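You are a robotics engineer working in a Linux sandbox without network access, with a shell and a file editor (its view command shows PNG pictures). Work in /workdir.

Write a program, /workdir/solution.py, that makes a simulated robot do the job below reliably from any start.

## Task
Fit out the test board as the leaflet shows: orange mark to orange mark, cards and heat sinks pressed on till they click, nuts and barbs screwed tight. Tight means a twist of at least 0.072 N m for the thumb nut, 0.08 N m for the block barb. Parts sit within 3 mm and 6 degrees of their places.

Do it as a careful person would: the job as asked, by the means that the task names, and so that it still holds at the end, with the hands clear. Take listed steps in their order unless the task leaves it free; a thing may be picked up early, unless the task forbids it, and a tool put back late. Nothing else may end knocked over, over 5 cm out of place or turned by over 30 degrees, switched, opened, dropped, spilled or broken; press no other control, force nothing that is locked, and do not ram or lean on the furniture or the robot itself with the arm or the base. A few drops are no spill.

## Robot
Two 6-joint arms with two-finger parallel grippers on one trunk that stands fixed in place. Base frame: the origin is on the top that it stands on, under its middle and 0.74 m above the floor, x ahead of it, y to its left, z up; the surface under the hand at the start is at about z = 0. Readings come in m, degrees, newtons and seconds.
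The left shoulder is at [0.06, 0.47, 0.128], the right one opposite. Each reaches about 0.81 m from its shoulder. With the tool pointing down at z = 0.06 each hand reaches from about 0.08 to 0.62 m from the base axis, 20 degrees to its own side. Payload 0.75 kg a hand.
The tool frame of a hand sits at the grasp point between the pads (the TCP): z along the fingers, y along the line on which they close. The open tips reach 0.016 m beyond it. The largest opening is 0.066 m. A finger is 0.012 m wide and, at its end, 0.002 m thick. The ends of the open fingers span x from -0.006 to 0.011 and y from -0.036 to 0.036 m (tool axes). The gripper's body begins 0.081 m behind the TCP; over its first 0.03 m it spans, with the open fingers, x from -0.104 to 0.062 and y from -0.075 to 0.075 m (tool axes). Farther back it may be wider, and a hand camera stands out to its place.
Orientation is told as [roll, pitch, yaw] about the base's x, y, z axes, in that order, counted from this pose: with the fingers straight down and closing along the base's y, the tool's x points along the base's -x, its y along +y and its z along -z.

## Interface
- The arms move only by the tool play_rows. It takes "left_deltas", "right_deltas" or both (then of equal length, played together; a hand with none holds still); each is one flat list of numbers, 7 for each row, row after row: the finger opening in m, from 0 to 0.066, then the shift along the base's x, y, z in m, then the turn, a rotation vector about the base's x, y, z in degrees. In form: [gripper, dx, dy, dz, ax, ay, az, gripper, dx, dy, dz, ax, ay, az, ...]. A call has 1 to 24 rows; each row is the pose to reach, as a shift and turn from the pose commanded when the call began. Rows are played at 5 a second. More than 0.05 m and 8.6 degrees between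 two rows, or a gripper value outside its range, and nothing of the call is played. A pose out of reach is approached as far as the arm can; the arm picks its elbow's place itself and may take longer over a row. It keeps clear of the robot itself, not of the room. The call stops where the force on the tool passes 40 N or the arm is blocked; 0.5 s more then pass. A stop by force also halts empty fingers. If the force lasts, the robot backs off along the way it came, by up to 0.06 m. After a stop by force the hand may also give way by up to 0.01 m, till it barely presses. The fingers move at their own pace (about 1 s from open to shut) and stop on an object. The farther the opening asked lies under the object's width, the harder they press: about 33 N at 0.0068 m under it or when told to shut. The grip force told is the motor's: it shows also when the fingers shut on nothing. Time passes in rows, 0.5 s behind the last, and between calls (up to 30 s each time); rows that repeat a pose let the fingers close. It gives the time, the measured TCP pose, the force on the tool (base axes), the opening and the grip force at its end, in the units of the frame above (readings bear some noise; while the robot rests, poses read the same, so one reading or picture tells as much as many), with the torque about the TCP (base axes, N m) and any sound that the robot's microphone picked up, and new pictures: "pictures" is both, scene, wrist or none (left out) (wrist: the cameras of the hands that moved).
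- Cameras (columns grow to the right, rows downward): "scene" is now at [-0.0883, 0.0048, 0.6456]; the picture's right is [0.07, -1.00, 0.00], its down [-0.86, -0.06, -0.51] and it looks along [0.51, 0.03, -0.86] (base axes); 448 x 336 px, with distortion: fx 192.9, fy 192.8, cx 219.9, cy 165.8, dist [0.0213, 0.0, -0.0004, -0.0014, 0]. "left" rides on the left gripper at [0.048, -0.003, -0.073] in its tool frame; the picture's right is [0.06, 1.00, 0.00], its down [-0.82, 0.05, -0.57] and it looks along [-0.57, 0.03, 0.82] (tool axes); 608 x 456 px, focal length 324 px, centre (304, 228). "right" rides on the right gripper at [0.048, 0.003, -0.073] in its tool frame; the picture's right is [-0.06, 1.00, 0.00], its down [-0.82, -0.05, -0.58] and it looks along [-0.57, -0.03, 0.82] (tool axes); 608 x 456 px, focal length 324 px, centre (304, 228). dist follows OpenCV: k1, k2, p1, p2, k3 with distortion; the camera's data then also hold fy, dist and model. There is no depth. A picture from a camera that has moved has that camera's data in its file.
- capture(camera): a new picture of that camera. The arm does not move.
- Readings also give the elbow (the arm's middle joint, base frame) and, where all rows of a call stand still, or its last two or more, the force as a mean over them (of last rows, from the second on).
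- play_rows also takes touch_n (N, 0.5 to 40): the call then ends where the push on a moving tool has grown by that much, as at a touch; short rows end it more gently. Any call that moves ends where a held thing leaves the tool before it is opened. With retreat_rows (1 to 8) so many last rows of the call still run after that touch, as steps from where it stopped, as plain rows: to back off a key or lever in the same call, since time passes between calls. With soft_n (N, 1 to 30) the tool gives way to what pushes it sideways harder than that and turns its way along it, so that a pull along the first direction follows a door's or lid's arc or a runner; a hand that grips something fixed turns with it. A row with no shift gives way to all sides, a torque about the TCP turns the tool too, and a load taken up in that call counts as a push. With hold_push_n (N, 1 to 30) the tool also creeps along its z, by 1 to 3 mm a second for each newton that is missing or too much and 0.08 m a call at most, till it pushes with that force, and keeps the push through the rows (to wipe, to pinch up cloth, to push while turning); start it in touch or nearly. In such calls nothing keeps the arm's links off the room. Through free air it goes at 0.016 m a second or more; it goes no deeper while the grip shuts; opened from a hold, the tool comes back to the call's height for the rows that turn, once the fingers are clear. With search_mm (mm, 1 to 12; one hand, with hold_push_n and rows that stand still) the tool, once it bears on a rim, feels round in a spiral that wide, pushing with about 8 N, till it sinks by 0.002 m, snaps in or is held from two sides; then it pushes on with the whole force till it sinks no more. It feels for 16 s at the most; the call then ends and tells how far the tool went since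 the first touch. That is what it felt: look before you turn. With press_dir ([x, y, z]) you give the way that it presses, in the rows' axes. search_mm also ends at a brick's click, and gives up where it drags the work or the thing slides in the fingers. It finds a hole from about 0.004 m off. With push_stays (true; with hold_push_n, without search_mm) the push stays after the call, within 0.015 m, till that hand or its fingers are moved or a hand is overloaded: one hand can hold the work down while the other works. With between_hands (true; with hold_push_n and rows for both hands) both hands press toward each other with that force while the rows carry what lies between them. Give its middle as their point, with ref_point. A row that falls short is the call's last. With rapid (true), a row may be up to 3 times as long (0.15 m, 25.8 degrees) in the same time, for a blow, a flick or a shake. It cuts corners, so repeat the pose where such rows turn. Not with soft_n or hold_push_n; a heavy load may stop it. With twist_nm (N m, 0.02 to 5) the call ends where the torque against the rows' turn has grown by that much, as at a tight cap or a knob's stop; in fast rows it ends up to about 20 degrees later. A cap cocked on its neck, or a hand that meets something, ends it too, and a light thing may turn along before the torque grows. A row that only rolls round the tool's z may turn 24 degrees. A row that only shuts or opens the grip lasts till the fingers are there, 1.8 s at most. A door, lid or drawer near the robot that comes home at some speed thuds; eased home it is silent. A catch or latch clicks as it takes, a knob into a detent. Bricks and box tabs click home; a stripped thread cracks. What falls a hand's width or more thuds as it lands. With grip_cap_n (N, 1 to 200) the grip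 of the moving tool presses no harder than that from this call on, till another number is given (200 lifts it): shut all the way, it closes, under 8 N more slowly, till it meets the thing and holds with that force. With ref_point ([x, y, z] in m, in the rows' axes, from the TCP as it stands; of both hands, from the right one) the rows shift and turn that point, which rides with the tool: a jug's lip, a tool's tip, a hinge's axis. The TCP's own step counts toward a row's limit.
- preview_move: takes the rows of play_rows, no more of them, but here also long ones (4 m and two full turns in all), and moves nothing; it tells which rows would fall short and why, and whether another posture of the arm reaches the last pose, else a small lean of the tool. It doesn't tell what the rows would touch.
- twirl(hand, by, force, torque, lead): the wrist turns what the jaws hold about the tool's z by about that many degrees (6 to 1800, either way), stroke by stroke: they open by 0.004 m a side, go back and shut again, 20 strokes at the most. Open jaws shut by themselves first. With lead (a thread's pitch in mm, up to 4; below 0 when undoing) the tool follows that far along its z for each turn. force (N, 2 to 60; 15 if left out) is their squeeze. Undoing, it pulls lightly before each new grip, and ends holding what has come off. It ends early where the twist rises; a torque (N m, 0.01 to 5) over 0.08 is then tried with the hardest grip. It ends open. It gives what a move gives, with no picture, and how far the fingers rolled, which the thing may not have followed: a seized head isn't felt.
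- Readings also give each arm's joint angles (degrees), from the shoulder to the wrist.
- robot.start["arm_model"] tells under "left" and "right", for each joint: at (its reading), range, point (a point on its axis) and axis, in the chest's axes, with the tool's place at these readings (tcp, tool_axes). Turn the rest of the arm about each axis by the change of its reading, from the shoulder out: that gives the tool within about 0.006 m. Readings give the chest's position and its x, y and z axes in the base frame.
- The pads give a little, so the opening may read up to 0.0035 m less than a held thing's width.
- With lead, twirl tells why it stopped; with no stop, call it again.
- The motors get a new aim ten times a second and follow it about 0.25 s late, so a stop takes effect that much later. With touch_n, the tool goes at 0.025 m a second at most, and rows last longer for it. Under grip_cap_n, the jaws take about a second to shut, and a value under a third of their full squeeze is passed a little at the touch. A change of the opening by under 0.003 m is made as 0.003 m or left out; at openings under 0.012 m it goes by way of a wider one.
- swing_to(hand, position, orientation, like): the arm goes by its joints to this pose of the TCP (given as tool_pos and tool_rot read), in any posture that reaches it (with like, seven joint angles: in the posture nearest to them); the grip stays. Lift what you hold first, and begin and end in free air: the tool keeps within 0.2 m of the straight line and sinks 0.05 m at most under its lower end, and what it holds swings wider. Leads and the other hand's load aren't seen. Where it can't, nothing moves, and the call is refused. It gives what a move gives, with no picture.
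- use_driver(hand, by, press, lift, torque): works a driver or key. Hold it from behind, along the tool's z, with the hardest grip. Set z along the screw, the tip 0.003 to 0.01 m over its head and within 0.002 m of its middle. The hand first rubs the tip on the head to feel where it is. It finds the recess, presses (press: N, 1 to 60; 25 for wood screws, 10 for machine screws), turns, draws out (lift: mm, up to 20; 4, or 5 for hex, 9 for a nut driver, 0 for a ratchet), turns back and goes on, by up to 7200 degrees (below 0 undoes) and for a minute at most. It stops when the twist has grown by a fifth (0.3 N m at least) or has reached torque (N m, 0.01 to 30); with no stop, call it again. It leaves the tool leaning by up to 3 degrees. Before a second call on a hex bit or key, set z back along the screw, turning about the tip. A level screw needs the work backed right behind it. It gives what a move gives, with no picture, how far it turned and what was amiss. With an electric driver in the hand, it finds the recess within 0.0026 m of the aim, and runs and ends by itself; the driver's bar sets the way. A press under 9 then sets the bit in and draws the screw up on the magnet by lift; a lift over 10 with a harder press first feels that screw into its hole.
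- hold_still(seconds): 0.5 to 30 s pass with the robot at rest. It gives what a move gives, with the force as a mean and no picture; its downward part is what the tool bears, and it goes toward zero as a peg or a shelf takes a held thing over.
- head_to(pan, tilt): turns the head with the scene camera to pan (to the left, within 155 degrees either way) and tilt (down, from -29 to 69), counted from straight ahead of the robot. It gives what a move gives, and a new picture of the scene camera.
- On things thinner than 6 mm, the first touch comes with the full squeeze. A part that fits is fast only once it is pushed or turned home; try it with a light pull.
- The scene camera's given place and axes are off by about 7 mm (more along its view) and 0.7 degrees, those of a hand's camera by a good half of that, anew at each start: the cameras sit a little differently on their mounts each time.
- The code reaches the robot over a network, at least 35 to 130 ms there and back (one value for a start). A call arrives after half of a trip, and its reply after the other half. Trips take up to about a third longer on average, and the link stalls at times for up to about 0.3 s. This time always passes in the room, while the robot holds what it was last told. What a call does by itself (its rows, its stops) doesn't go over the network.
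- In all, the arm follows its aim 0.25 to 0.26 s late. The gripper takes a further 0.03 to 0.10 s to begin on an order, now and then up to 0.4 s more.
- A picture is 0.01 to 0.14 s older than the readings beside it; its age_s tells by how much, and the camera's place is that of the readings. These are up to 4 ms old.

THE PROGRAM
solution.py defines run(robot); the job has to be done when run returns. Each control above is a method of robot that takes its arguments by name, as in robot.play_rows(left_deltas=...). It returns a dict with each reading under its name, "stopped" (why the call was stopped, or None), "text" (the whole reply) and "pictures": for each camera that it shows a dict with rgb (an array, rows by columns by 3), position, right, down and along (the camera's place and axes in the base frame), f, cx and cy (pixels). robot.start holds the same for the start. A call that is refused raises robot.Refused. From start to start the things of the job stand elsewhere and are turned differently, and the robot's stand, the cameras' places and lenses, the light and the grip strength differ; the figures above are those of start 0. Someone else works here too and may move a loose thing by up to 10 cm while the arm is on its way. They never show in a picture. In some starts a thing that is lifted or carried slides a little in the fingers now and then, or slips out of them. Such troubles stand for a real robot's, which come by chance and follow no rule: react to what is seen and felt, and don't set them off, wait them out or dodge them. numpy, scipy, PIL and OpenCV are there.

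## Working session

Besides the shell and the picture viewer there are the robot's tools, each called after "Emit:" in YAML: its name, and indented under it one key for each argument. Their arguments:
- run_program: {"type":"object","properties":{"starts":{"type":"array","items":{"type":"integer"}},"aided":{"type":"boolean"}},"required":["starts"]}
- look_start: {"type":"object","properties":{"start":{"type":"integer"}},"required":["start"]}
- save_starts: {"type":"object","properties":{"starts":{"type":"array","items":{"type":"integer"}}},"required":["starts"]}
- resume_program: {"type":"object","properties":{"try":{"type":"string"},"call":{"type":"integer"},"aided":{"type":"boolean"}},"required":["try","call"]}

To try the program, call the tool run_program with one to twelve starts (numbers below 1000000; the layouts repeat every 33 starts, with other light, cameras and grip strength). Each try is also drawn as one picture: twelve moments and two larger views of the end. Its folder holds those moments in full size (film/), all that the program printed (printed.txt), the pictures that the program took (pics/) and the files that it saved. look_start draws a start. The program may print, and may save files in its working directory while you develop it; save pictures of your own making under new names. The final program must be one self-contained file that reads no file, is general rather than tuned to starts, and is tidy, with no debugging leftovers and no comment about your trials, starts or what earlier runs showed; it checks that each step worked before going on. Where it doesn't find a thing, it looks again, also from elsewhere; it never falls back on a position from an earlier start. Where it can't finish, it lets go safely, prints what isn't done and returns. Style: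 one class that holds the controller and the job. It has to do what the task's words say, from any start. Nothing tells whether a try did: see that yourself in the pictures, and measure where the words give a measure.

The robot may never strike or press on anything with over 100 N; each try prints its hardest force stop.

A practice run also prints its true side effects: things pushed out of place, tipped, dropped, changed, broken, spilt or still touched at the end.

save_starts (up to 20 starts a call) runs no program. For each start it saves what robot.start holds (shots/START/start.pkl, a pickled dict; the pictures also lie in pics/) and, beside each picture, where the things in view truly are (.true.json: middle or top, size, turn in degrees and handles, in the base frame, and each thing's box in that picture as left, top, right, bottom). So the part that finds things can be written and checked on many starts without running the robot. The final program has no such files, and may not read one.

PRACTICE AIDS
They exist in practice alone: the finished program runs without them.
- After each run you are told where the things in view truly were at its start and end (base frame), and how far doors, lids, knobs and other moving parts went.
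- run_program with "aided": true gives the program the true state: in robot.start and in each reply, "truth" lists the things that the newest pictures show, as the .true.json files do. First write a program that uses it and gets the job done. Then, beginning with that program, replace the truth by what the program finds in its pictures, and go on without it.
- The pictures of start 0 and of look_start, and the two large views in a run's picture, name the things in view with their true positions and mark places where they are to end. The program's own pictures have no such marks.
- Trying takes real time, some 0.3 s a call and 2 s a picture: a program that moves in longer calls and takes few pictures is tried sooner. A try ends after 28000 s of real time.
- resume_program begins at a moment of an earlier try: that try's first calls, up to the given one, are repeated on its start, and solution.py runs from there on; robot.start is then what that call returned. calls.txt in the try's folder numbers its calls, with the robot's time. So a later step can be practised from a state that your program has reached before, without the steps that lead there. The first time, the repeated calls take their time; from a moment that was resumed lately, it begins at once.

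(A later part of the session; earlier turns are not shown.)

```bash
cd /workdir && cat src/70_find.py src/75_plan.py src/80_handle.py
```

```text
    # -------------------------------------------------------------------------- finding the parts

    def find_leaflet(self, views):
        def score(poses, fine):
            return likeness(LEAFLET, poses, views, fine)[0]

        seeds = grid(np.arange(300, 345, 5), np.arange(-80, 105, 5), np.radians([-4, -2, 0, 2, 4]))
        poses = frame(seeds * (1, 1, 0)) @ about(Z, seeds[:, 2])
        poses, values = climb(score, poses[np.argsort(-score(poses, 0))[:8]], (3, 3, 0, 0, 0, DEG), self.random)
        if values[0] > 0.3:
            self.leaflet = poses[0]

    def ground(self, ignored=None):
        """The height map of what a part can lie on."""
        heights = np.zeros(MAP_SHAPE, np.int16)
        for model, T in self.furniture() + self.resting(ignored):
            heap(heights, model, T)
        return cv2.erode(heights, np.ones((5, 5), np.uint8))

    def candidates(self, kind, views, poses, count, known=()):
        """The best fits to the pictures that grow out of the poses and the known ones, best first."""
        def score(poses, fine):
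            edges, tints = likeness(kind.model, poses, views, fine or not kind.folds)
            at_home = (length(poses[:, None, :3, 3] - kind.homes[:, :3, 3]) < 7).any(1) & (poses[:, 2, 2] > 0.95)
            return edges + 0.5 * tints + 0.25 * at_home

        poses = poses[poses[:, 2, 3] < 70]
        poses = np.vstack([distinct(kind, poses, score(poses, 0), count), np.reshape(known, (-1, 4, 4))])
        if not len(poses):
            return []
        sway = min(8 / kind.radius, 0.25)
        poses, values = climb(score, poses, (2.5, 2.5, 1.5, sway / 2, sway / 2, sway), self.random, 4)
        poses, values = climb(score, poses[:count], (1.5, 1.5, 1.5, sway / 2, sway / 2, sway / 2), self.random, 5)
        return [Record(kind=kind, pose=pose, score=value) for pose, value in zip(poses, values)]

    def missing(self, kind):
        return len(kind.seats) - sum(part.kind is kind for part in self.parts)

    def forget(self, part):
        self.parts = [other for other in self.parts if other is not part]

    def unexplained(self, views, bare_board=True, ignored=None):
        """Copies of the views with all that is known masked. bare_board: nothing loose is expected on the board."""
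        fixtures, others = self.furniture()[:2], self.furniture()[2:]
        bodies = self.resting(ignored) + [(PCB, UPRIGHT)] * bare_board
        return [masked(masked(view, others, rim=8), bodies, fixtures) for view in views]

    def admit(self, part, views, sure):
        """Takes a candidate into the list of parts if it is sure, or likely and seen from near by."""
        place = part.pose[:3, 3]
        if touching(carry(part.pose, part.kind.outline), -1.5, self.resting()).any() or not self.missing(part.kind) or any(
                length(place - T[:3, 3]) < 12 for _, T in self.resting()) or any(
                kind is part.kind and length(place - blank) < 10 for kind, blank in self.blanks):
            return None
        close = sum(length(view.pose[:3, 3] - place) < 180 + part.kind.radius and unhidden(view, place[None], view.blockers)[0]
                    for view in views) > 1
        if sure or close and part.score > 0.6:
            part.seat, part.failures = None, 0
            self.parts.append(part)
            return True
        return None if close else False

    def identify(self, views, region, bare_board=True):
        """Adds the missing parts that the pictures show in the region. Gives the candidates that need a closer look."""
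        ground, views, doubtful = self.ground(), self.unexplained(views, bare_board), []
        for kind in filter(self.missing, LARGE_KINDS):
            poses = dropped(kind, poses_on_edges(kind, views, region), ground)
            for part in self.candidates(kind, views, poses, 8 + len(kind.homes), kind.homes):
                verdict = part.score > 0.4 and self.admit(part, views, part.score > 0.68)
                if verdict:
                    views = [masked(view, [(kind.model, part.pose)]) for view in views]
                elif verdict is False and part.score > 0.4:
                    doubtful.append(part)
                    break
        if doubtful or not any(map(self.missing, SMALL_KINDS)):
            return doubtful
        views, found = [masked(view, [(RACK, UPRIGHT)] * bare_board) for view in views], []
        for place, strength in list(zip(*knots_in(views, region)))[:8 + 2 * sum(map(self.missing, SMALL_KINDS))]:
            near = [view for view in views if unhidden(view, np.r_[place, 10][None], ())[0]]
            rivals = sorted((part for kind in SMALL_KINDS for part in self.candidates(
                kind, near, dropped(kind, poses_around(kind, place, 0.75 * kind.radius), ground), 3)[:1]), key=lambda part: -part.score)
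            if len(rivals) > 1:
                found.append((rivals[0].score + strength, rivals[0].score - rivals[1].score, strength, rivals[0]))
        for _, lead, strength, part in sorted(found, key=lambda entry: -entry[0]):
            if self.admit(part, views, part.score > 0.68 and lead > 0.06 and strength > 0.68) is False:
                doubtful.append(part)
        return doubtful[:sum(map(self.missing, SMALL_KINDS)) + 1]

    def look_closely(self, part, arms, near=None):
        """Two pictures of a part from near by and from different sides, by the first of the arms that gets them."""
        spot, views, heights = part.pose[:3, 3], [], self.heights(part)[0]
        for arm in arms:
            q = self.camera_at(arm, spot, 0.6, np.array([125, 165]) + part.kind.radius, 900, 150)
            q = q[within_range(arm, q, 2 * DEG) & self.is_free(arm, q, 3, 66, alone=True)]
            rays = (true_tool(arm, q) @ mount_frame(arm))[:, :3, 3] - spot
            line = spot + rays * np.linspace(0.08, 0.9, 30)[:, None, None]
            costs = (np.abs(q - (arm.q if near is None else near)).max(1) + 2 * (1 - unit(rays)[:, 2])
                     + 0.5 * np.minimum((line[..., 2] < height_at(heights, line)).sum(0), 6))
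            for _ in range(min(len(q), 5)):
                best = np.argmin(costs)
                views += filter(None, [self.visit(arm, q[best])])
                if len(views) > 1:
                    return views
                costs += 8 * np.maximum(0.6 - length(unit(rays) - unit(rays[best])), 0)
        return views

    def nearest_arms(self, place):
        return sorted(self.free_arms(), key=lambda arm: length(arm.shoulder[:2, 3] - place[:2]))

    def take_stock(self, views, region, bare_board=True):
        """Looks over the region, and closer where in doubt, till no part is missing. Tells whether that came about."""
        self.survey(views, region, 2)
        for _ in range(4):
            doubtful = self.identify(views, region, bare_board)
            if not any(map(self.missing, KINDS)) or not doubtful:
                break
            for part in doubtful:
                views += self.look_closely(part, self.nearest_arms(part.pose[:3, 3]))
        return not any(map(self.missing, KINDS))

    def sights_of(self, part, views):
        """The part in each picture, with all that may hide it."""
        bodies = [(model, T) for model, T in self.resting(part)
                  if length(T[:3, 3] - part.pose[:3, 3]) < 60 + part.kind.radius + length(model.corners).max()]
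        return [(part.kind.model, view, view.blockers + bodies + self.furniture()[:2]) for view in views]

    def locate(self, part, views):
        """Finds a part's exact pose near its noted one, in pictures from near by. Tells whether it is there."""
        kind, place, rest = part.kind, part.pose[:2, 3], self.unexplained(views, False, part)
        sights, ground, fits = self.sights_of(part, views), self.ground(part), []
        poses = poses_on_edges(kind, rest, place + [[-24], [24]], 6000) if kind.folds else poses_around(kind, place, 18)
        homes = kind.homes[length(kind.homes[:, :2, 3] - place) < 15]
        found = self.candidates(kind, rest, dropped(kind, poses, ground), 8, [part.pose, *homes])
        for option in found:
            if option.score > max(found[0].score - 0.15, 0.5):
                free, straight = levelled(kind, option.pose)
                starts = [(dropped(kind, straight[None], ground)[0], doubt_of((2, 2, 0.5), (0.5, 0.5, 5)), 0.04)]
                if np.ptp(height_at(ground, carry(free, 1.15 * kind.outline))) > 2:
                    starts.append((free, doubt_of(2, 200 / kind.radius), 0))
                for start, doubt, bonus in starts:
                    pose, _, share = fit_edges(sights, start, doubt, reaches=(6, 3, 2, 2))
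                    edges, tints = likeness(kind.model, pose[None], rest, 1)
                    fits.append((share + 0.5 * edges[0] + 0.25 * tints[0] + bonus, share, pose, bonus > 0))
        if not fits:
            return False
        _, part.share, part.seen, straight = max(fits, key=lambda fit: fit[0])
        part.pose = dropped(kind, part.seen[None], ground)[0]
        if abs(part.pose[2, 3] - part.seen[2, 3]) > 2 or not straight:
            part.pose = part.seen
        return part.share > 0.25

    def examine(self, part, arms, near=None):
        """Takes new pictures of a part and locates it in them. Tells whether it is still there."""
        return self.locate(part, self.look_closely(part, arms, near))

    # -------------------------------------------------------------------------- choosing grasps

    def reach_costs(self, arm, tools, widths, part, rise):
        """What it costs to have the hand at each of the tool frames around the part; infinite where it can't.

        The hand must also get to stand back from there, and to rise by that much."""
        shape, tools = tools.shape[:-2], raised(tools.reshape(-1, 4, 4), part.kind.skim)
        widths, q = np.broadcast_to(widths, shape).ravel(), joints_for(arm, tools)
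        rows = np.flatnonzero(within_range(arm, q, 2 * DEG) & (carry(tools, PALM.corners)[..., 2].min(1) > 5))
        for away in (backed(tools, STAND_OFF), raised(tools, rise)):
            rows = rows[within_range(arm, joints_for(arm, away[rows]), 1.5 * DEG)] if len(rows) else rows
        costs = np.full(len(q), np.inf)
        for width in np.unique(widths[rows]):
            own = rows[widths[rows] == width]
            for play, cost in ((PLAY[0], 0.6), (PLAY[1], 0.0)):
                own = own[self.is_free(arm, q[own], 0, min(width + play, 66), part, alone=True)]
                costs[own] = cost
        slack = np.abs(q[:, None] - JOINT_RANGE[arm.name]).min(1) / np.radians([15, 15, 25, 20, 15, 40])
        return (costs + 0.4 * (np.maximum(1 - slack, 0) ** 2).sum(1)).reshape(shape)

    def grasp_costs(self, part, poses, rise):
        """The costs of all grasps at each of the part's poses (arms x poses x grasps)."""
        kind = part.kind
        return kind.cost + np.array([self.reach_costs(arm, poses[:, None] @ kind.grasps, kind.width, part, rise)
                                     for arm in self.arms])

    def free_seats(self, kind):
        taken = [part.seat for part in self.parts if part.kind is kind]
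        return [seat for seat in range(len(kind.seats)) if seat not in taken]

    def table_places(self, part, count):
        """Poses in which the part can be put down on the bare table, half of them within reach of both arms."""
        kind, heights = part.kind, self.heights(part)[0]
        room = cv2.distanceTransform(np.uint8(heights <= heights.min()), cv2.DIST_L2, 3)
        spots = np.c_[self.random.uniform(*TABLE, (20000, 2)), np.zeros(20000)]
        spots = spots[room.take(cell_of(spots)) > kind.radius + 12]
        shared = np.max([length(spots - arm.shoulder[:3, 3]) for arm in self.arms], 0)
        spots = np.vstack([spots[np.argsort(shared)[:6 * count:12]], spots[length(spots) < 420][:count // 2]])
        rests = kind.rests[self.random.choice(len(kind.rests), len(spots)) * (self.random.random(len(spots)) < 0.4)]
        poses = frame(spots) @ about(Z, self.random.uniform(0, 2 * np.pi, len(spots))) @ rests
        return raised(poses, -carry(poses, kind.model.corners)[..., 2:].min(1))

    def meeting_places(self, count):
        """Poses in the air between the arms at which one can hand a part to the other."""
        spots = carry(self.base, self.random.uniform((190, -70, 170), (400, 70, 330), (count, 3)))
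        return frame(spots, Rotation.from_quat(self.random.normal(size=(count, 4))).as_matrix())

    def hands_agree(self, kind, first, width):
        """Which of a kind's grasps leave room for another hand that holds the part with the first."""
        bodies = hand_bodies(first, width + PLAY[1])
        points = np.array([hand_points(width + PLAY[1])[0] for width in kind.width])
        places = points @ np.swapaxes(kind.grasps[:, :3, :3], 1, 2) + kind.grasps[:, None, :3, 3]
        return ~touching(places, 6 + 6 * (points[..., 2] < -40), bodies).any(1)

    def plan(self, part, thorough):
        """What it costs to get the part fitted from each grasp of each arm, and from each stop on the way."""
        kind = part.kind
        seats = (kind.seats[self.free_seats(kind), None] @ spins_of(kind)[:kind.folds or 1]).reshape(-1, 4, 4)
        final = np.where(kind.fits, self.grasp_costs(part, seats, kind.entry + 25).min(1), np.inf)
        plan = Record(held=final, final=final, table=np.zeros((0, 4, 4)), air=np.zeros((0, 4, 4)))
        if not thorough:
            return plan
        plan.table = self.table_places(part, 160)
        on_table = self.grasp_costs(part, plan.table, LIFT)
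        if kind.radius > 50:
            plan.air = self.meeting_places(900)
            in_air = self.grasp_costs(part, plan.air, 0)
            clash = np.where([self.hands_agree(kind, *grasp) for grasp in zip(kind.grasps, kind.width)], 0, np.inf)
        for _ in range(3):
            plan.from_table = STOP_COST + (on_table + plan.held[:, None]).min((0, 2))
            held = (on_table + plan.from_table[:, None]).min(1)
            if len(plan.air):
                plan.from_air = STOP_COST + in_air + plan.held[:, None]
                onward = np.array([(plan.from_air[::-1] + row).min(2) for row in clash]).transpose(1, 2, 0)
                held = np.minimum(held, (in_air + onward).min(1))
            plan.held = np.minimum(final, held)
        return plan

    def choose_grasp(self, part, plan):
        """The cost, the arm and the number of the best grasp of a resting part."""
        costs = self.grasp_costs(part, part.pose[None], LIFT)[:, 0] + plan.held
        costs += self.random.uniform(0, 0.02 + 0.5 * part.failures, costs.shape)
        side, grasp = np.unravel_index(np.argmin(costs), costs.shape)
        return costs[side, grasp], self.arms[side], grasp

    # -------------------------------------------------------------------------- taking and putting down

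    def opening_at(self, arm, tool, width, part):
        """How far the fingers can open around a part, with the tool there."""
        q, wide = joints_for(arm, raised(tool, part.kind.skim))[None], min(width + PLAY[1], 66)
        return wide if self.is_free(arm, q, 0, wide, part, alone=True)[0] else min(width + PLAY[0], 66)

    def holds(self, arm):
        return arm.load is not None and -4.5 < arm.width - arm.load.kind.width[arm.grasp] < 2

    def take(self, arm, part, grasp):
        """Takes a part from where it rests, or from the other hand."""
        kind, width, giver = part.kind, part.kind.width[grasp], self.other(arm)
        tool = part.pose @ kind.grasps[grasp]
        self.set_fingers(arm, self.opening_at(arm, tool, width, part))
        self.travel(arm, joints_for(arm, backed(tool, STAND_OFF)), rest=1)
        seen, _, share = fit_edges(self.sights_of(part, [self.look(arm)]), part.seen, doubt_of(1, 40 / kind.radius),
                                   reaches=(8, 4, 2, 2))
        self.note('stand-off', part, gap(seen, part.seen), share)
        if share < 0.5 * part.share:
            raise Setback(f'the {kind.name} is not where it was')
        tool = nudged(tool, np.r_[gap(seen, part.seen)[:3] + part.seen[:3, 3] - part.pose[:3, 3], 0, 0, 0])
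        self.slide(arm, backed(tool, 0.8 * STAND_OFF), backed(tool, 4), speed=12, rest=1)
        self.slide(arm, tool, speed=5, rest=1)
        miss = gap(tool, self.tool(arm))
        self.note('arrived', part, miss)
        if length(miss[:3]) > 3:
            raise Setback(f'the fingers do not get around the {kind.name}')
        self.settle(arm, tool, 0.5, 2)
        miss = gap(invert(self.tool(arm)) @ tool, UPRIGHT) * (1, 0, 1, 0, 1, 0)
        self.note('settled', part, miss)
        self.set_fingers(arm, 0, grip_cap_n=kind.squeeze)
        self.follow(arm, [arm.q], rest=2, touches=True)
        arm.load, arm.grasp, arm.grip = part, grasp, nudged(UPRIGHT, miss) @ invert(kind.grasps[grasp])
        self.note('closed', part, arm.width - width, arm.squeeze)
        if not self.holds(arm):
            arm.load = None
            raise Setback(f'the fingers missed the {kind.name}')
        if giver.load is part:
            self.let_go(giver)
        else:
            self.slide(arm, raised(self.tool(arm), LIFT), speed=12, rest=1)
        arm.share = 0
        self.check_grip(arm)

    def check_grip(self, arm):
        """Takes a picture, and finds in it where the part lies in the hand."""
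        kind, view = arm.load.kind, self.look(arm)
        if not self.holds(arm):
            raise Setback(f'the {kind.name} has slipped out')
        view = Record(**{**vars(view), 'pose': mount_frame(arm)})
        sights = [(kind.model, view, hand_bodies(UPRIGHT, kind.width[arm.grasp])[:2])]
        grip, _, share = fit_edges(sights, arm.grip, doubt_of((0.8, 0.3, 0.5), (1, 2, 1)), reaches=(6, 3, 2, 2))
        self.note('grip', arm.load, gap(grip, arm.grip), share, gap(grip, invert(kind.grasps[arm.grasp])))
        if share < max(0.8 * arm.share, 0.35):
            starts = nudged(arm.grip, grid((-3, 0, 3), [0], (-3, 0, 3, 6), [0], np.radians([-8, 0, 8]), [0]))
            fits = [fit_edges(sights, start, doubt_of((3, 0.3, 2), (1, 8, 1)), reaches=(8, 4, 2, 2)) for start in starts]
            slid, _, better = max(fits, key=lambda fit: fit[2])
            self.note('slid?', arm.load, gap(slid, arm.grip), better)
            if better > 1.15 * share:
                grip, share = slid, better
        arm.grip, arm.share = grip, share

    def held_pose(self, arm):
        return self.tool(arm) @ arm.grip

    def let_go(self, arm):
        """Opens the fingers and draws the hand back."""
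        part, tool = arm.load, self.tool(arm)
        opening = self.opening_at(arm, tool, part.kind.width[arm.grasp], part)
        part.pose, arm.load = self.held_pose(arm), None
        self.set_fingers(arm, opening)
        self.follow(arm, [arm.q], rest=1, touches=True)
        self.slide(arm, backed(tool, STAND_OFF), speed=10, rest=1)

    def put_down(self, arm, pose):
        part = arm.load
        self.travel(arm, joints_for(arm, raised(pose, LIFT) @ invert(arm.grip)), rest=1)
        self.check_grip(arm)
        tool = pose @ invert(arm.grip)
        self.slide(arm, raised(tool, 15), raised(tool, 4), speed=12, rest=1)
        self.slide(arm, raised(tool, -2.5), speed=4, rest=1, touches=True)
        self.note('put', part, gap(self.held_pose(arm), pose))
        self.let_go(arm)
        part.pose = pose

    def hand_over(self, arm, plan, costs):
        """Passes the part to the other hand at the best meeting place (costs: places x its grasps) that suits both."""
        part, taker, now = arm.load, self.other(arm), arm.q
        for place, grasp in np.transpose(np.unravel_index(np.argsort(costs, None)[:200], costs.shape)):
            if not np.isfinite(costs[place, grasp]):
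                break
            given, taken = plan.air[place] @ invert(arm.grip), plan.air[place] @ part.kind.grasps[grasp]
            clear = True
            for arm.q in joints_for(arm, np.array([backed(given, STAND_OFF), given])):
                clear &= self.is_free(taker, joints_for(taker, np.array([taken, backed(taken, STAND_OFF)])), 0,
                                      part.kind.width[grasp] + PLAY[1], part).all()
            goal, arm.q = arm.q, now
            if clear:
                self.travel(arm, goal, rest=1)
                self.check_grip(arm)
                part.pose = part.seen = self.held_pose(arm)
                part.share = 0.4
                return self.take(taker, part, grasp)
        raise Setback(f'the hands cannot pass the {part.kind.name}')

    def move_on(self, arm, plan):
        """Takes the held part to its seat if the grip allows that, else to the best stop on the way there."""
        part, kind, side = arm.load, arm.load.kind, int(arm is self.arms[1])
        width, seats = kind.width[arm.grasp], self.free_seats(kind)
        poses = kind.seats[seats, None] @ spins_of(kind)
        costs = self.reach_costs(arm, poses @ invert(arm.grip), width, part, kind.entry + 25)
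        if kind.way == 'screw':
            costs += np.abs(joints_for(arm, poses @ invert(arm.grip))[..., 5])
        if kind.fits[arm.grasp] and np.isfinite(costs).any():
            seat, spin = np.unravel_index(np.argmin(costs), costs.shape)
            return self.fit(arm, seats[seat], poses[seat, spin])
        plan = plan if len(plan.table) else self.plan(part, True)
        on_table = self.reach_costs(arm, plan.table @ invert(arm.grip), width, part, LIFT) + plan.from_table
        if len(plan.air):
            in_air = self.reach_costs(arm, plan.air @ invert(arm.grip), width, part, 0)[:, None] + plan.from_air[1 - side]
            in_air[:, ~self.hands_agree(kind, invert(arm.grip), width)] = np.inf
            if in_air.min() < on_table.min():
                return self.hand_over(arm, plan, in_air)
        if not np.isfinite(on_table).any():
            raise Setback(f'no place for the {kind.name}')
        return self.put_down(arm, plan.table[np.argmin(on_table)])

    def pick_up(self, part):
        """Takes a resting part in the way that gets it fitted best. Gives the plan for that."""
        cost, arm, grasp, plan = self.best_grasp(part)
        near = joints_for(arm, part.pose @ part.kind.grasps[grasp]) if np.isfinite(cost) else None
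        if not self.examine(part, [arm, self.other(arm)] if np.isfinite(cost) else self.nearest_arms(part.pose[:3, 3]), near):
            raise Setback(f'the {part.kind.name} is not where it was')
        cost, arm, grasp, plan = self.best_grasp(part)
        self.note('examined', part, part.share, part.score, gap(part.seen, part.pose), cost, arm.name, grasp)
        if not np.isfinite(cost):
            raise Setback(f'no grasp gets the {part.kind.name} fitted')
        self.take(arm, part, grasp)
        return plan

    def best_grasp(self, part):
        for thorough in (False, True):
            plan = self.plan(part, thorough)
            cost, arm, grasp = self.choose_grasp(part, plan)
            if cost < STOP_COST:
                break
        return cost, arm, grasp, plan

    def holder(self, part):
        return next((arm for arm in self.arms if arm.load is part), None)

    def install(self, part):
        for _ in range(5):
            plan = self.pick_up(part)
            while self.holder(part):
                self.move_on(self.holder(part), plan)
            if part.seat is not None:
                return
        raise Setback(f'the {part.kind.name} does not get to its seat')

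    def start_up(self):
        """Finds the board, the arms' errors, the leaflet and the parts."""
        self.find_board()
        views = []
        for arm in self.nearest_arms(np.zeros(2)):
            self.furnish(75, 30)
            views += self.calibrate(arm)
        views = [self.place_view(view) for view in views]
        self.find_leaflet(views)
        self.furnish(75)
        self.take_stock(views, TABLE)
        self.furnish()
```

```bash
cd /workdir && cat src/15_solids.py src/22_room.py src/24_parts.py
```

```text
# ------------------------------------------------------------------------------------ solids

COLOURS = (None, 'grey', 'dark', 'blue', 'green', 'gold', 'orange', 'red')


def solid(corners, colour=None, seen=True):
    """A convex solid. The cameras look for its edges only if it is seen."""
    return Record(corners=np.asarray(corners, float), colour=colour, seen=seen, normal=None)


def span(size):
    return (-size / 2, size / 2) if np.isscalar(size) else size


def box(x, y, z, colour=None, seen=True):
    """Each side is a range, or a length about zero."""
    return solid(grid(span(x), span(y), span(z)), colour, seen)


def circle(diameter, z, at=(0, 0)):
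    angles = np.linspace(0, 2 * np.pi, 12 if diameter < 8 else 16 if diameter < 15 else 24, endpoint=False)
    radius = diameter / (1 + np.cos(angles[1] / 2))
    return np.c_[at[0] + radius * np.cos(angles), at[1] + radius * np.sin(angles), np.full(len(angles), z)]


def drum(diameter, z, at=(0, 0), colour=None, seen=True):
    return solid(np.vstack([circle(diameter, z[0], at), circle(diameter, z[1], at)]), colour, seen)


def mark(corners, normal, colour=None):
    """A flat outline on a surface: a print, or the mouth of a hole."""
    return Record(corners=np.asarray(corners, float), colour=colour, seen=True, normal=np.asarray(normal, float))


def patch(x, y, z, normal=Z, colour=None):
    (x0, x1), (y0, y1) = span(x), span(y)
    return mark([(x0, y0, z), (x1, y0, z), (x1, y1, z), (x0, y1, z)], normal, colour)


def ring(diameter, hole, z, at=(0, 0), colour=None):
    return [drum(diameter, z, at, colour), mark(circle(hole, z[1], at), Z), mark(circle(hole, z[0], at), -Z)]


def rounded_box(x, y, z, radius, colour=None):
    middles = grid(span(x - 2 * radius), span(y - 2 * radius))
    return solid(np.vstack([circle(2 * radius, height, at) for at in middles for height in z]), colour)


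def placed(T, pieces):
    return [Record(corners=carry(T, piece.corners), colour=piece.colour, seen=piece.seen,
                   normal=None if piece.normal is None else T[:3, :3] @ piece.normal) for piece in pieces]


def hull_of(piece):
    """The planes, the edges (two ends, two normals) and the triangles (corners, normal) of a piece."""
    corners = piece.corners
    if piece.normal is not None:
        sides = [(a, b, piece.normal, piece.normal) for a, b in zip(corners, np.roll(corners, 1, 0))]
        return np.zeros((0, 4)), sides, [(a, b, corners.mean(0), normal) for a, b, normal, _ in sides]
    hull = ConvexHull(corners)
    normals, edges = hull.equations[:, :3], []
    for i, (triangle, neighbours) in enumerate(zip(hull.simplices, hull.neighbors)):
        edges += [(*corners[np.delete(triangle, k)], normals[i], normals[j])
                  for k, j in enumerate(neighbours) if j > i and normals[i] @ normals[j] < 0.9999]
    faces = [(*corners[triangle], normal) for triangle, normal in zip(hull.simplices, normals)]
    return np.unique(hull.equations.round(5), axis=0), edges, faces


def build(pieces, step=2.0):
    """A model: its solids' planes, points along its edges, and points on its faces with their colours."""
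    planes, edges, skin, random = [], [], [], np.random.default_rng(0)
    for piece in pieces:
        own, sides, faces = hull_of(piece)
        planes += [own] if len(own) else []
        for a, b, left, right in sides if piece.seen else ():
            count = max(1, round(length(b - a) / step))
            rounded = piece.normal is None and left @ right > 0.8
            edges += [np.r_[a + (b - a) * (k + 0.5) / count, unit(b - a), left, right, rounded, length(b - a) / count]
                      for k in range(count)]
        for a, b, c, normal in faces:
            share = random.dirichlet((1, 1, 1), int(length(np.cross(b - a, c - a)) / 2 / step ** 2 + random.random()))
            skin += [np.r_[point, normal, COLOURS.index(piece.colour)] for point in share @ [a, b, c]]
    model = Record(pieces=pieces, planes=np.vstack(planes), firsts=np.cumsum([0] + [len(own) for own in planes])[:-1],
                   corners=np.vstack([piece.corners for piece in pieces if piece.normal is None]))
    edges, skin = np.reshape(edges, (-1, 14)), np.reshape(skin, (-1, 7))
    left, right = 0.2 * edges[:, 6:9], 0.2 * edges[:, 9:12]
    sharp = length(left - right)[:, None] > 0.2
    model.edges = edges[np.all([distance_to(model, edges[:, :3] + beside) > 0 for beside in (
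        left + right, left + right - 2 * sharp * right, left + right - 2 * sharp * left)], 0)]
    model.skin = skin[distance_to(model, skin[:, :3] + 0.2 * skin[:, 3:6]) > 0]
    return model


def distance_to(model, points):
    """About how far the points lie outside the model; below zero, inside."""
    heights = points @ model.planes[:, :3].T + model.planes[:, 3]
    return np.maximum.reduceat(heights, model.firsts, axis=-1).min(-1)


def hidden_by(model, eye, points):
    """Which points the model hides from the eye (all in the model's frame)."""
    at_eye = model.planes[:, :3] @ eye + model.planes[:, 3] + 0.1
    at_point = points @ model.planes[:, :3].T + model.planes[:, 3] + 0.1
    crossing = at_eye / np.where(np.abs(at_eye - at_point) < 1e-9, -1e-9, at_eye - at_point)
    entering = at_eye > at_point + 1e-9
    enter = np.maximum.reduceat(np.where(entering, crossing, 0), model.firsts, axis=1)
    leave = np.minimum.reduceat(np.where(entering, 1, crossing), model.firsts, axis=1)
    return (enter < leave).any(1)
STUDS, MEMORY_ROWS = grid((44, -44), (40, -40)), (78, -78, 102, -102)
POSTS = [(92, 85), (92, 5), (92, -27), (92, -69), (-68, 29), (-68, -29)]
RACK_ROWS = (187, 219, 251, 283)


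def slot(half):
    """A card slot along x, with a tower at each end."""
    return [box(2 * half, 8.4, (14, 21.7)), box((-half, 9 - half), 8.4, (14, 29.7)),
            box((half - 9, half), 8.4, (14, 29.7))]


def trough(outer, inner, floor, top):
    """A block with a groove; outer and inner are each a range in x and one in y."""
    (x0, x1), (y0, y1), (a0, a1), (b0, b1) = *outer, *inner
    return [box(*outer, (0, floor), seen=False), box((x0, a0), (y0, y1), (0, top)), box((a1, x1), (y0, y1), (0, top)),
            box((x0, x1), (y0, b0), (0, top)), box((x0, x1), (b1, y1), (0, top))]


BOARD = build([
    box((-92, 156), 268, (0, 5)), box((-82, 146), 244, (5, BOARD_TOP)), box(51.4, 44, (14, 17.8)),
    box((82, 102), (12, 78), (14, 16.5)), box((77, 107), (-63, -33), (14, 16.5)), box((-74, -62), 44, (14, 16.5)),
    box((82, 122), (107, 118), (14, 27)), box((82, 136), (-119, -106), (14, 29)),
    *[drum(4, (14, 23.5), at) for at in POSTS], *[drum(8, (14, 26.8), at) for at in STUDS],
    *[drum(4, (14, 53.7), at) for at in STUDS], *placed(frame((134, 10, 0)) @ about(Z, np.pi / 2), slot(48.8)),
    *[piece for y in MEMORY_ROWS for piece in placed(frame(y * Y), slot(73))]], 3)
PCB = build(BOARD.pieces[1:], 200)
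STORES = build([
    *[piece for y in RACK_ROWS for piece in trough(((-88, 72), (y - 16, y + 16)), ((-76, 60), (y - 4, y + 4)), 4, 18)],
    *trough(((105, 149), (172, 348)), ((116, 134), (184, 336)), 4, 28),
    box((-85, 59), (-348, -172), (0, 4)), box((-73, -49), (-221, -195), (0, 14)),
    *[drum(3.4, (0, 10), at) for at in grid((-13, 27), (-197, -239, -281, -323))],
    *[piece for y in (-272, -318) for piece in ring(22, 14.2, (0, 10), (-58, y))]], 3)
RACK = build([box((-88, 72), (171, 299), (0, 18)), box((105, 149), (172, 348), (0, 28))], 200)
ROOM = build([box((-460, 440), (630, 640), (0, 3000)), box((432, 440), (-760, 640), (0, 3000)),
              box((-88, 160), (-760, -450), (0, 22)), box((-75, 145), (-760, -470), (0, 105)),
              box((215, 440), (-760, -580), (0, 280))], 200)
MAST = build([drum(96, (0, 50)), drum(80, (0, 110)), drum(60, (0, 900))], 200)
ARM_FOOT = build([drum(212, (-128, -116)), drum(136, (-128, -40)), box((-195, 0), 115, (-128, -55))], 200)
LEAFLET = build([solid(np.vstack([grid((-96, 96), (-210, 210), [0]), grid([52.5], (-210, 210), [265])]), seen=False),
                 mark([(-96.3, -210, 0), (-96.3, 210, 0), (52.2, 210, 265), (52.2, -210, 265)], (-0.87, 0, 0.49), 'grey')], 6)
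# The leaflet may stand anywhere in here until it has been seen.
LEAFLET_ROOM = build([solid(np.vstack([grid((205, 440), (-275, 310), [0]), grid((355, 440), (-275, 310), [275])]))], 200)
TABLE = np.array([(-360, -440), (415, 595)])
MAP_CORNER, MAP_SHAPE = np.array([-460, -760]), (900, 1400)
MARGINS = (0.8, 3, 7, 14, 24)

# ------------------------------------------------------------------------------------ the hands

TIP, PAD_MIDDLE = 16.0, 3.2


def finger(side):
    """One finger with its inner face at y = 0. The marks are the lines of its outline that the camera sees."""
    body = np.array([(-1.7, 0, TIP), (8.2, 0, TIP), (-1.7, 1.8, TIP), (8.2, 1.8, TIP), (15.3, 13, -15), (-10, 13, -15),
                     (-22, 0, -57), (26, 0, -57), (-22, 26, -57), (26, 26, -57), *grid((-22, 26), (0, 26), [-74])])
    lines = np.array([(body[3], body[4]), (body[1], body[0]), (body[0], (-13.3, 2.8, -30))])
    flip, toward = np.array([1, side, 1]), unit((48, 0, -73))
    return build([solid(body * flip, seen=False)], 2), build(
        [box(1, 1, (-300, -299), seen=False), *[mark(line * flip, toward) for line in lines]], 2)


def outline_points(model, spacing):
    """Points all over a model, about that far apart."""
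    dense = build([solid(piece.corners) for piece in model.pieces if piece.normal is None], spacing / 2)
    points = np.vstack([dense.edges[:, :3], dense.skin[:, :3]])
    return np.vstack([model.corners, points[np.unique(np.floor(points / spacing), axis=0, return_index=True)[1]]])


FINGERS, FINGER_LINES = ({side: finger(side)[k] for side in (-1, 1)} for k in (0, 1))
PALM = build([box(44, 152, (-99, -73)), box((-104, 25), 50, (-137, -96)), box((20, 66), 44, (-112, -66)),
              box(64, 64, (-225, -130))], 200)
UPPER = build([box(44, 56, (110, 270)), box((-25, 85), 96, (255, 325))], 200)
FORE = build([box(50, 96, (-25, 90)), box(56, 64, (90, 325))], 200)
FINGER_POINTS = np.vstack([points[(points[:, 2] <= high) & (points[:, 2] > low)] for points, high, low in (
    (outline_points(FINGERS[1], 3.5), TIP, 6), (outline_points(FINGERS[1], 8), 6, -25),
    (outline_points(FINGERS[1], 16), -25, -80))])
PALM_POINTS, UPPER_POINTS, FORE_POINTS = outline_points(PALM, 26), outline_points(UPPER, 70), outline_points(FORE, 70)
HAND_MARKS = np.array([(0, 0, TIP), (0, 75, -75), (0, -75, -75)])


def hand_points(opening):
    """Points on the hand, and for each the least margin (a place in MARGINS) that it keeps."""
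    one = FINGER_POINTS + opening / 2 * Y
    points = np.vstack([one, one * (1, -1, 1), PALM_POINTS])
    return points, (points[:, 2] < 6).astype(int) + (points[:, 2] < -40)


def hand_bodies(tool, opening):
    return [(FINGERS[side], tool @ frame(side * opening / 2 * Y)) for side in (-1, 1)] + [(PALM, tool)]


def touching(points, margin, bodies):
    """Which points come nearer to one of the bodies (a model and its frame) than the margin."""
    hit, margin = np.zeros(points.shape[:-1], bool), np.broadcast_to(margin, points.shape[:-1])
    for model, T in bodies:
        corners = carry(T, model.corners)
        near = ((points > corners.min(0) - MARGINS[-1]) & (points < corners.max(0) + MARGINS[-1])).all(-1)
        if near.any():
            hit[near] |= distance_to(model, carry(invert(T), points[near])) < margin[near]
    return hit


def heap(heights, model, T):
    """Raises a height map (1 mm cells, heights in 0.1 mm) to the top of a model."""
    normals = model.planes[:, :3] @ T[:3, :3].T
    planes = np.float32(np.c_[normals, model.planes[:, 3] - normals @ T[:3, 3] - 0.2])
    solids = [piece for piece in model.pieces if piece.normal is None]
    for piece, own in zip(solids, np.split(planes, model.firsts[1:])):
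        corners = carry(T, piece.corners)[:, :2] - MAP_CORNER
        low, high = np.clip([corners.min(0), corners.max(0) + 2], 0, MAP_SHAPE).astype(int)
        x, y = (np.arange(low[k], high[k], dtype=np.float32) + MAP_CORNER[k] for k in (0, 1))
        top, bottom = np.full((2, len(x), len(y)), [[[3000]], [[-1000]]], np.float32)
        for a, b, c, d in own:
            level = -(a * x[:, None] + b * y + d) / (c if abs(c) > 1e-5 else 1e-5)
            top, bottom = (np.minimum(top, level), bottom) if c > -1e-5 else (top, np.maximum(bottom, level))
        window = heights[low[0]:high[0], low[1]:high[1]]
        window[:] = np.maximum(window, np.where(top >= bottom, 10 * top - 2, 0))


def cell_of(points):
    i = np.clip(points[..., 0] + np.float32(0.5 - MAP_CORNER[0]), 0, MAP_SHAPE[0] - 1).astype(np.int32)
    j = np.clip(points[..., 1] + np.float32(0.5 - MAP_CORNER[1]), 0, MAP_SHAPE[1] - 1).astype(np.int32)
    return i * MAP_SHAPE[1] + j


def height_at(heights, points):
    return heights.take(cell_of(points)) / 10


def with_margins(heights):
    """The height map grown by each of the margins."""
    sizes = [2 * round(0.85 * margin) + 1 for margin in MARGINS]
    return np.stack([cv2.dilate(heights, np.ones((size, size), np.uint8)) + np.int16(10 * margin)
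                     for size, margin in zip(sizes, MARGINS)])


# ------------------------------------------------------------------------------------ the parts

UPRIGHT, UPSIDE_DOWN = np.eye(4), about(Y, np.pi)
ON_SIDE, ON_OTHER_SIDE = about(Y, np.pi / 2), about(Y, -np.pi / 2)
LEANS = (30, 38, 45, 52, 60, 90)


def jaws(spot, across, width, depth, leans=(0,), inward=-Z, fits=0, cost=0.0, off=PAD_MIDDLE):
    """Grasps that close across a spot of a part, with the tips reaching that deep beyond it.

    The hand comes from inward, leaning about the closing line by each of the leans (degrees), to either side
    and with its camera on either side. A grasp that leans by no more than fits serves for fitting the part."""
    return [Record(tool=facing(about(unit(across), lean * DEG)[:3, :3] @ inward, flip * np.asarray(across), spot)
                   @ frame((-off, 0, depth - TIP)), width=width, fits=abs(lean) <= fits, cost=cost + abs(lean) / 90)
            for lean in {sign * lean for lean in leans for sign in (1, -1)} for flip in (1, -1)]


def spun(grasps):
    """The grasps at each twelfth of a half turn about a round part's axis."""
    return [Record(**{**vars(grasp), 'tool': about(Z, k * np.pi / 12) @ grasp.tool})
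            for grasp in grasps for k in range(12)]


def kind(name, pieces, grasps, seats, rests, folds=2, entry=8.0, leans=(), homes=(), squeeze=200, skim=0.0, **traits):
    """A kind of part, described as it sits on the board with its foot at the origin; its frame lies at its middle.

    folds: how often it looks alike in a turn about z (0: round). entry: how far it sinks from first touch to seat.
    skim: how far the fingertips may be meant to go into what it lies on; they then rest on that."""
    corners = np.vstack([piece.corners for piece in pieces])
    middle = frame((corners.min(0) + corners.max(0)) / 2)
    model = build(placed(invert(middle), pieces), float(np.clip(length(np.ptp(corners, axis=0)) / 40, 1, 3)))
    grasps = [grasp for grasp in grasps if not touching(
        carry(invert(middle) @ grasp.tool, hand_points(grasp.width + 2)[0]), -0.3, [(model, UPRIGHT)]).any()]
    columns = {key: np.array([getattr(grasp, key) for grasp in grasps]) for key in ('tool', 'width', 'fits', 'cost')}
    return Record(name=name, model=model, seats=frame(np.array(seats, float)) @ middle, rests=np.array(rests),
                  folds=folds, entry=entry, foot=-middle[:3, 3], radius=length(model.corners).max(),
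                  outline=outline_points(model, 9), squeeze=squeeze, skim=skim,
                  leans=leans, homes=(frame(np.reshape(homes, (-1, 1, 3))) @ about(Z, [0, np.pi])).reshape(-1, 4, 4),
                  grasps=invert(middle) @ columns.pop('tool'), **columns, **traits)


def heat_sink(name, width, long, height, fins, colour, seat):
    ears = [piece for y in (-1, 1) for piece in ring(11, 4.6, (0, 2.7), (0, y * (long / 2 + 5)), colour)]
    pieces = [box(width, long, (0, 2.8), colour), *ears, *[
        box((x - 0.75, x + 0.75), long, (2, height), colour) for x in np.linspace(-1, 1, fins) * (width - 1.5) / 2]]
    grasps = jaws((0, 0, height / 2), X, width, height / 2 - 3, (0, 15, 30), fits=30)
    grasps += jaws((0, 0, height / 2), X, width, 4, (45, 135, 180), fits=-1, cost=1)
    if long < 60:
        grasps += jaws((0, 0, height / 2 + 2), Y, long, 3.5, (0, *LEANS), fits=-1, cost=0.5)
    grasps += [grasp for x in (-1, 1) for grasp in jaws((0, 0, height / 2), Z, height, 4, (0, 30), x * X, -1, 2)]
    return kind(name, pieces, grasps, [seat], [UPRIGHT, ON_SIDE, UPSIDE_DOWN], way='press', push=25)


def processor():
    pieces = [box(45, 37.5, (0, 1.1), 'green'), box(38.5, 32.2, (0.5, 4.1), 'grey'),
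              mark([(-18.5, 15.4, 4.1), (-5.8, 15.4, 4.1), (-18.5, 2.7, 4.1)], Z, 'orange')]
    grasps = jaws((0, 0, 0), Y, 37.5, 0.7) + jaws((0, 0, 0), X, 45, 0.7, cost=0.3)
    grasps += jaws((0, 0, 1), Y, 37.5, 0, (180,), cost=1)
    return kind('processor', pieces, grasps, [(0, 0, 17.8)], [UPRIGHT, UPSIDE_DOWN], folds=1, entry=2,
                squeeze=10, skim=2.0, way='lay')


def water_block():
    pieces = [rounded_box(52.2, 70.4, (5, 20), 3, 'grey'), box(52, 70, (0, 5.1), 'orange'),
              patch(42, 8, 20.9, colour='blue')]
    for y in (-22, 22):
        pieces += ring(20.7, 11.4, (19, 27.6), (0, y))[:2]
    for x, y in STUDS:
        pieces += ring(14, 5.1, (4.9, 7.5), (x, y), 'grey')
        pieces += placed(about(Z, np.arctan2(y, x)), [box((20, 54), 9.2, (4.9, 7.5), 'grey')])
    grasps = jaws((0, 0, 13), X, 52.2, 7, (0, 15, 30), fits=30) + jaws((0, 0, 10), X, 52.2, 4, (180,), cost=1)
    return kind('water block', pieces, grasps, [(0, 0, 21.9)], [UPRIGHT, UPSIDE_DOWN], entry=27, way='lay')


def round_grasps(width, height, depth, fits):
    """Along the axis, centred for twirling, and aslant or crosswise for standing the part up."""
    return spun(jaws((0, 0, height), Y, width, depth, (0,), off=0)
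                + jaws((0, 0, height), Y, width, 3.5, (20, *LEANS, 135, 180), fits=fits, cost=0.5))


def spring():
    pieces = [*ring(12, 5, (16.8, 18), colour='grey')[:2], *ring(12, 5, (0, 1.2), colour='grey')[::2],
              drum(10.3, (0.5, 17.5), colour='grey')]
    return kind('mounting spring', pieces, round_grasps(12, 9, 5, 20), [(x, y, 29.4) for x, y in STUDS],
                [UPRIGHT, ON_SIDE], folds=0, entry=24.5, way='lay')


def thumb_nut():
    pieces = [*ring(17.6, 4.8, (5, 16), colour='grey')[:2], *ring(11.6, 4.8, (0, 5.1), colour='grey')[::2]]
    return kind('thumb nut', pieces, round_grasps(17.6, 10.5, 7.5, 0), [(x, y, 45) for x, y in STUDS],
                [UPRIGHT, ON_SIDE, UPSIDE_DOWN], folds=0, entry=9, way='screw', pitch=0.7, torque=0.072)


def barb():
    pieces = [drum(12.6, (0, 5.5), colour='gold'), drum(20, (4.7, 15.8), colour='gold'),
              solid(np.vstack([circle(12.6, 15), circle(12.6, 24.5), circle(10.2, 29)]), 'gold'),
              mark(circle(9.2, 29), Z), mark(circle(9.6, 0), -Z)]
    return kind('block barb', pieces, round_grasps(20, 10.2, 3.5, 0), [(0, y, 44.8) for y in (22, -22)],
                [UPRIGHT, ON_SIDE], folds=0, entry=5, way='screw', pitch=1.3, torque=0.08)


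def memory_stick():
    pieces = [box((-46, 63), 6.6, (7, 36), 'grey'), box((-63, -46.1), 6.8, (7, 36), 'orange'),
              box(133.4, 1.3, (0, 31), 'dark'), *[patch((x - 0.8, x + 0.8), 6.6, 36) for x in np.linspace(-36, 53, 10)]]
    grasps = [grasp for x in (0, -20, 20) for grasp in jaws((x, 0, 28), Y, 6.8, 7, (0, 15, 30), fits=30, cost=abs(x) / 15)]
    grasps += [grasp for x in (-52, 52) for grasp in jaws((x, 0, 27), Y, 6.8, 6, (0, 25, 50, 90), fits=-1, cost=0.5)]
    grasps += [grasp for x in (-40, 0, 40) for y in (-1, 1) for grasp in jaws((x, 0, 18), Z, 36, 2, (0,), y * Y, -1, 1)]
    return kind('memory stick', pieces, grasps, [(0, y, 16) for y in MEMORY_ROWS],
                [about(X, np.pi / 2), about(X, -np.pi / 2)], folds=1, entry=14, way='press', push=30,
                homes=[(-8, y, 22) for y in RACK_ROWS])


def graphics_card():
    face = frame((0, 0, 39.3), np.array([Y, -Z, -X]).T)
    fans = [mark(circle(size, 15.7, (y, 0)), Z, colour) for y in (-34, 34) for size, colour in ((42, 'dark'), (14, None))]
    pieces = [box(1.6, 150, (13.9, 64), 'dark'), box(1.6, 85, (7.9, 14.4), 'dark'), box(1.6, 85, (0, 8), 'gold'),
              *placed(face, [rounded_box(141.6, 49.2, (0.7, 15.7), 2, 'red'), *fans])]
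    grasps = [grasp for y in (0, -20, 20)
              for grasp in jaws((-7.45, y, 54), X, 16.5, 9, (0, 15, 30), fits=30, cost=abs(y) / 15)]
    grasps += [grasp for y in (-55, 55) for grasp in jaws((-7.45, y, 50), X, 16.5, 9, (0, 45, 90), fits=-1, cost=1)]
    grasps += [grasp for y in (-53, 53) for x in (-1, 1)
               for grasp in jaws((-7.45, y, 39), Z, 50, 6, (0, 20), x * X, -1, 1)]
    return kind('graphics card', pieces, grasps, [(134, 10, 16)], [ON_OTHER_SIDE, ON_SIDE], folds=1, entry=14,
                way='press', push=30, homes=[(125, 260, 36)], leans=about(Y, np.radians([-60, -30, 0, 30, 60, -120, 120])))


# In the leaflet's order.
KINDS = [processor(), heat_sink('long heat sink', 22, 70, 13, 6, 'grey', (92, 45, 16.5)),
         heat_sink('square heat sink', 32, 32, 15, 9, 'gold', (92, -48, 16.5)),
         heat_sink('narrow heat sink', 14, 48, 20, 4, 'blue', (-68, 0, 16.5)),
         water_block(), spring(), thumb_nut(), barb(), memory_stick(), graphics_card()]
SMALL_KINDS = [kind for kind in KINDS if not kind.folds]
LARGE_KINDS = [KINDS[k] for k in (9, 4, 8, 3, 2, 1, 0)]


def spins_of(kind):
    """The turns about its z axis that leave a part as it was."""
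    count = kind.folds or 24
    return about(Z, np.arange(count) * 2 * np.pi / count)


def levelled(kind, pose):
    """The pose, with a round part's y axis level; and that set straight on its nearest rest."""
    if not kind.folds:
        pose = facing(pose[:3, 2], np.cross(Z, pose[:3, 2]) + 0.3 * Y * (abs(pose[2, 2]) > 0.98), pose[:3, 3])
        pose = pose @ about(Z, np.pi * (pose[2, 0] > 0.5))
    ups = np.vstack([kind.rests[:, 2, :3], -kind.rests[:, 2, :3], Z]) @ pose[:3, :3].T
    up = ups[np.argmax(ups[:, 2])]
    return pose, nudged(pose, np.r_[0, 0, 0, unit(np.cross(up, Z)) * np.arccos(min(up[2], 1))])
```

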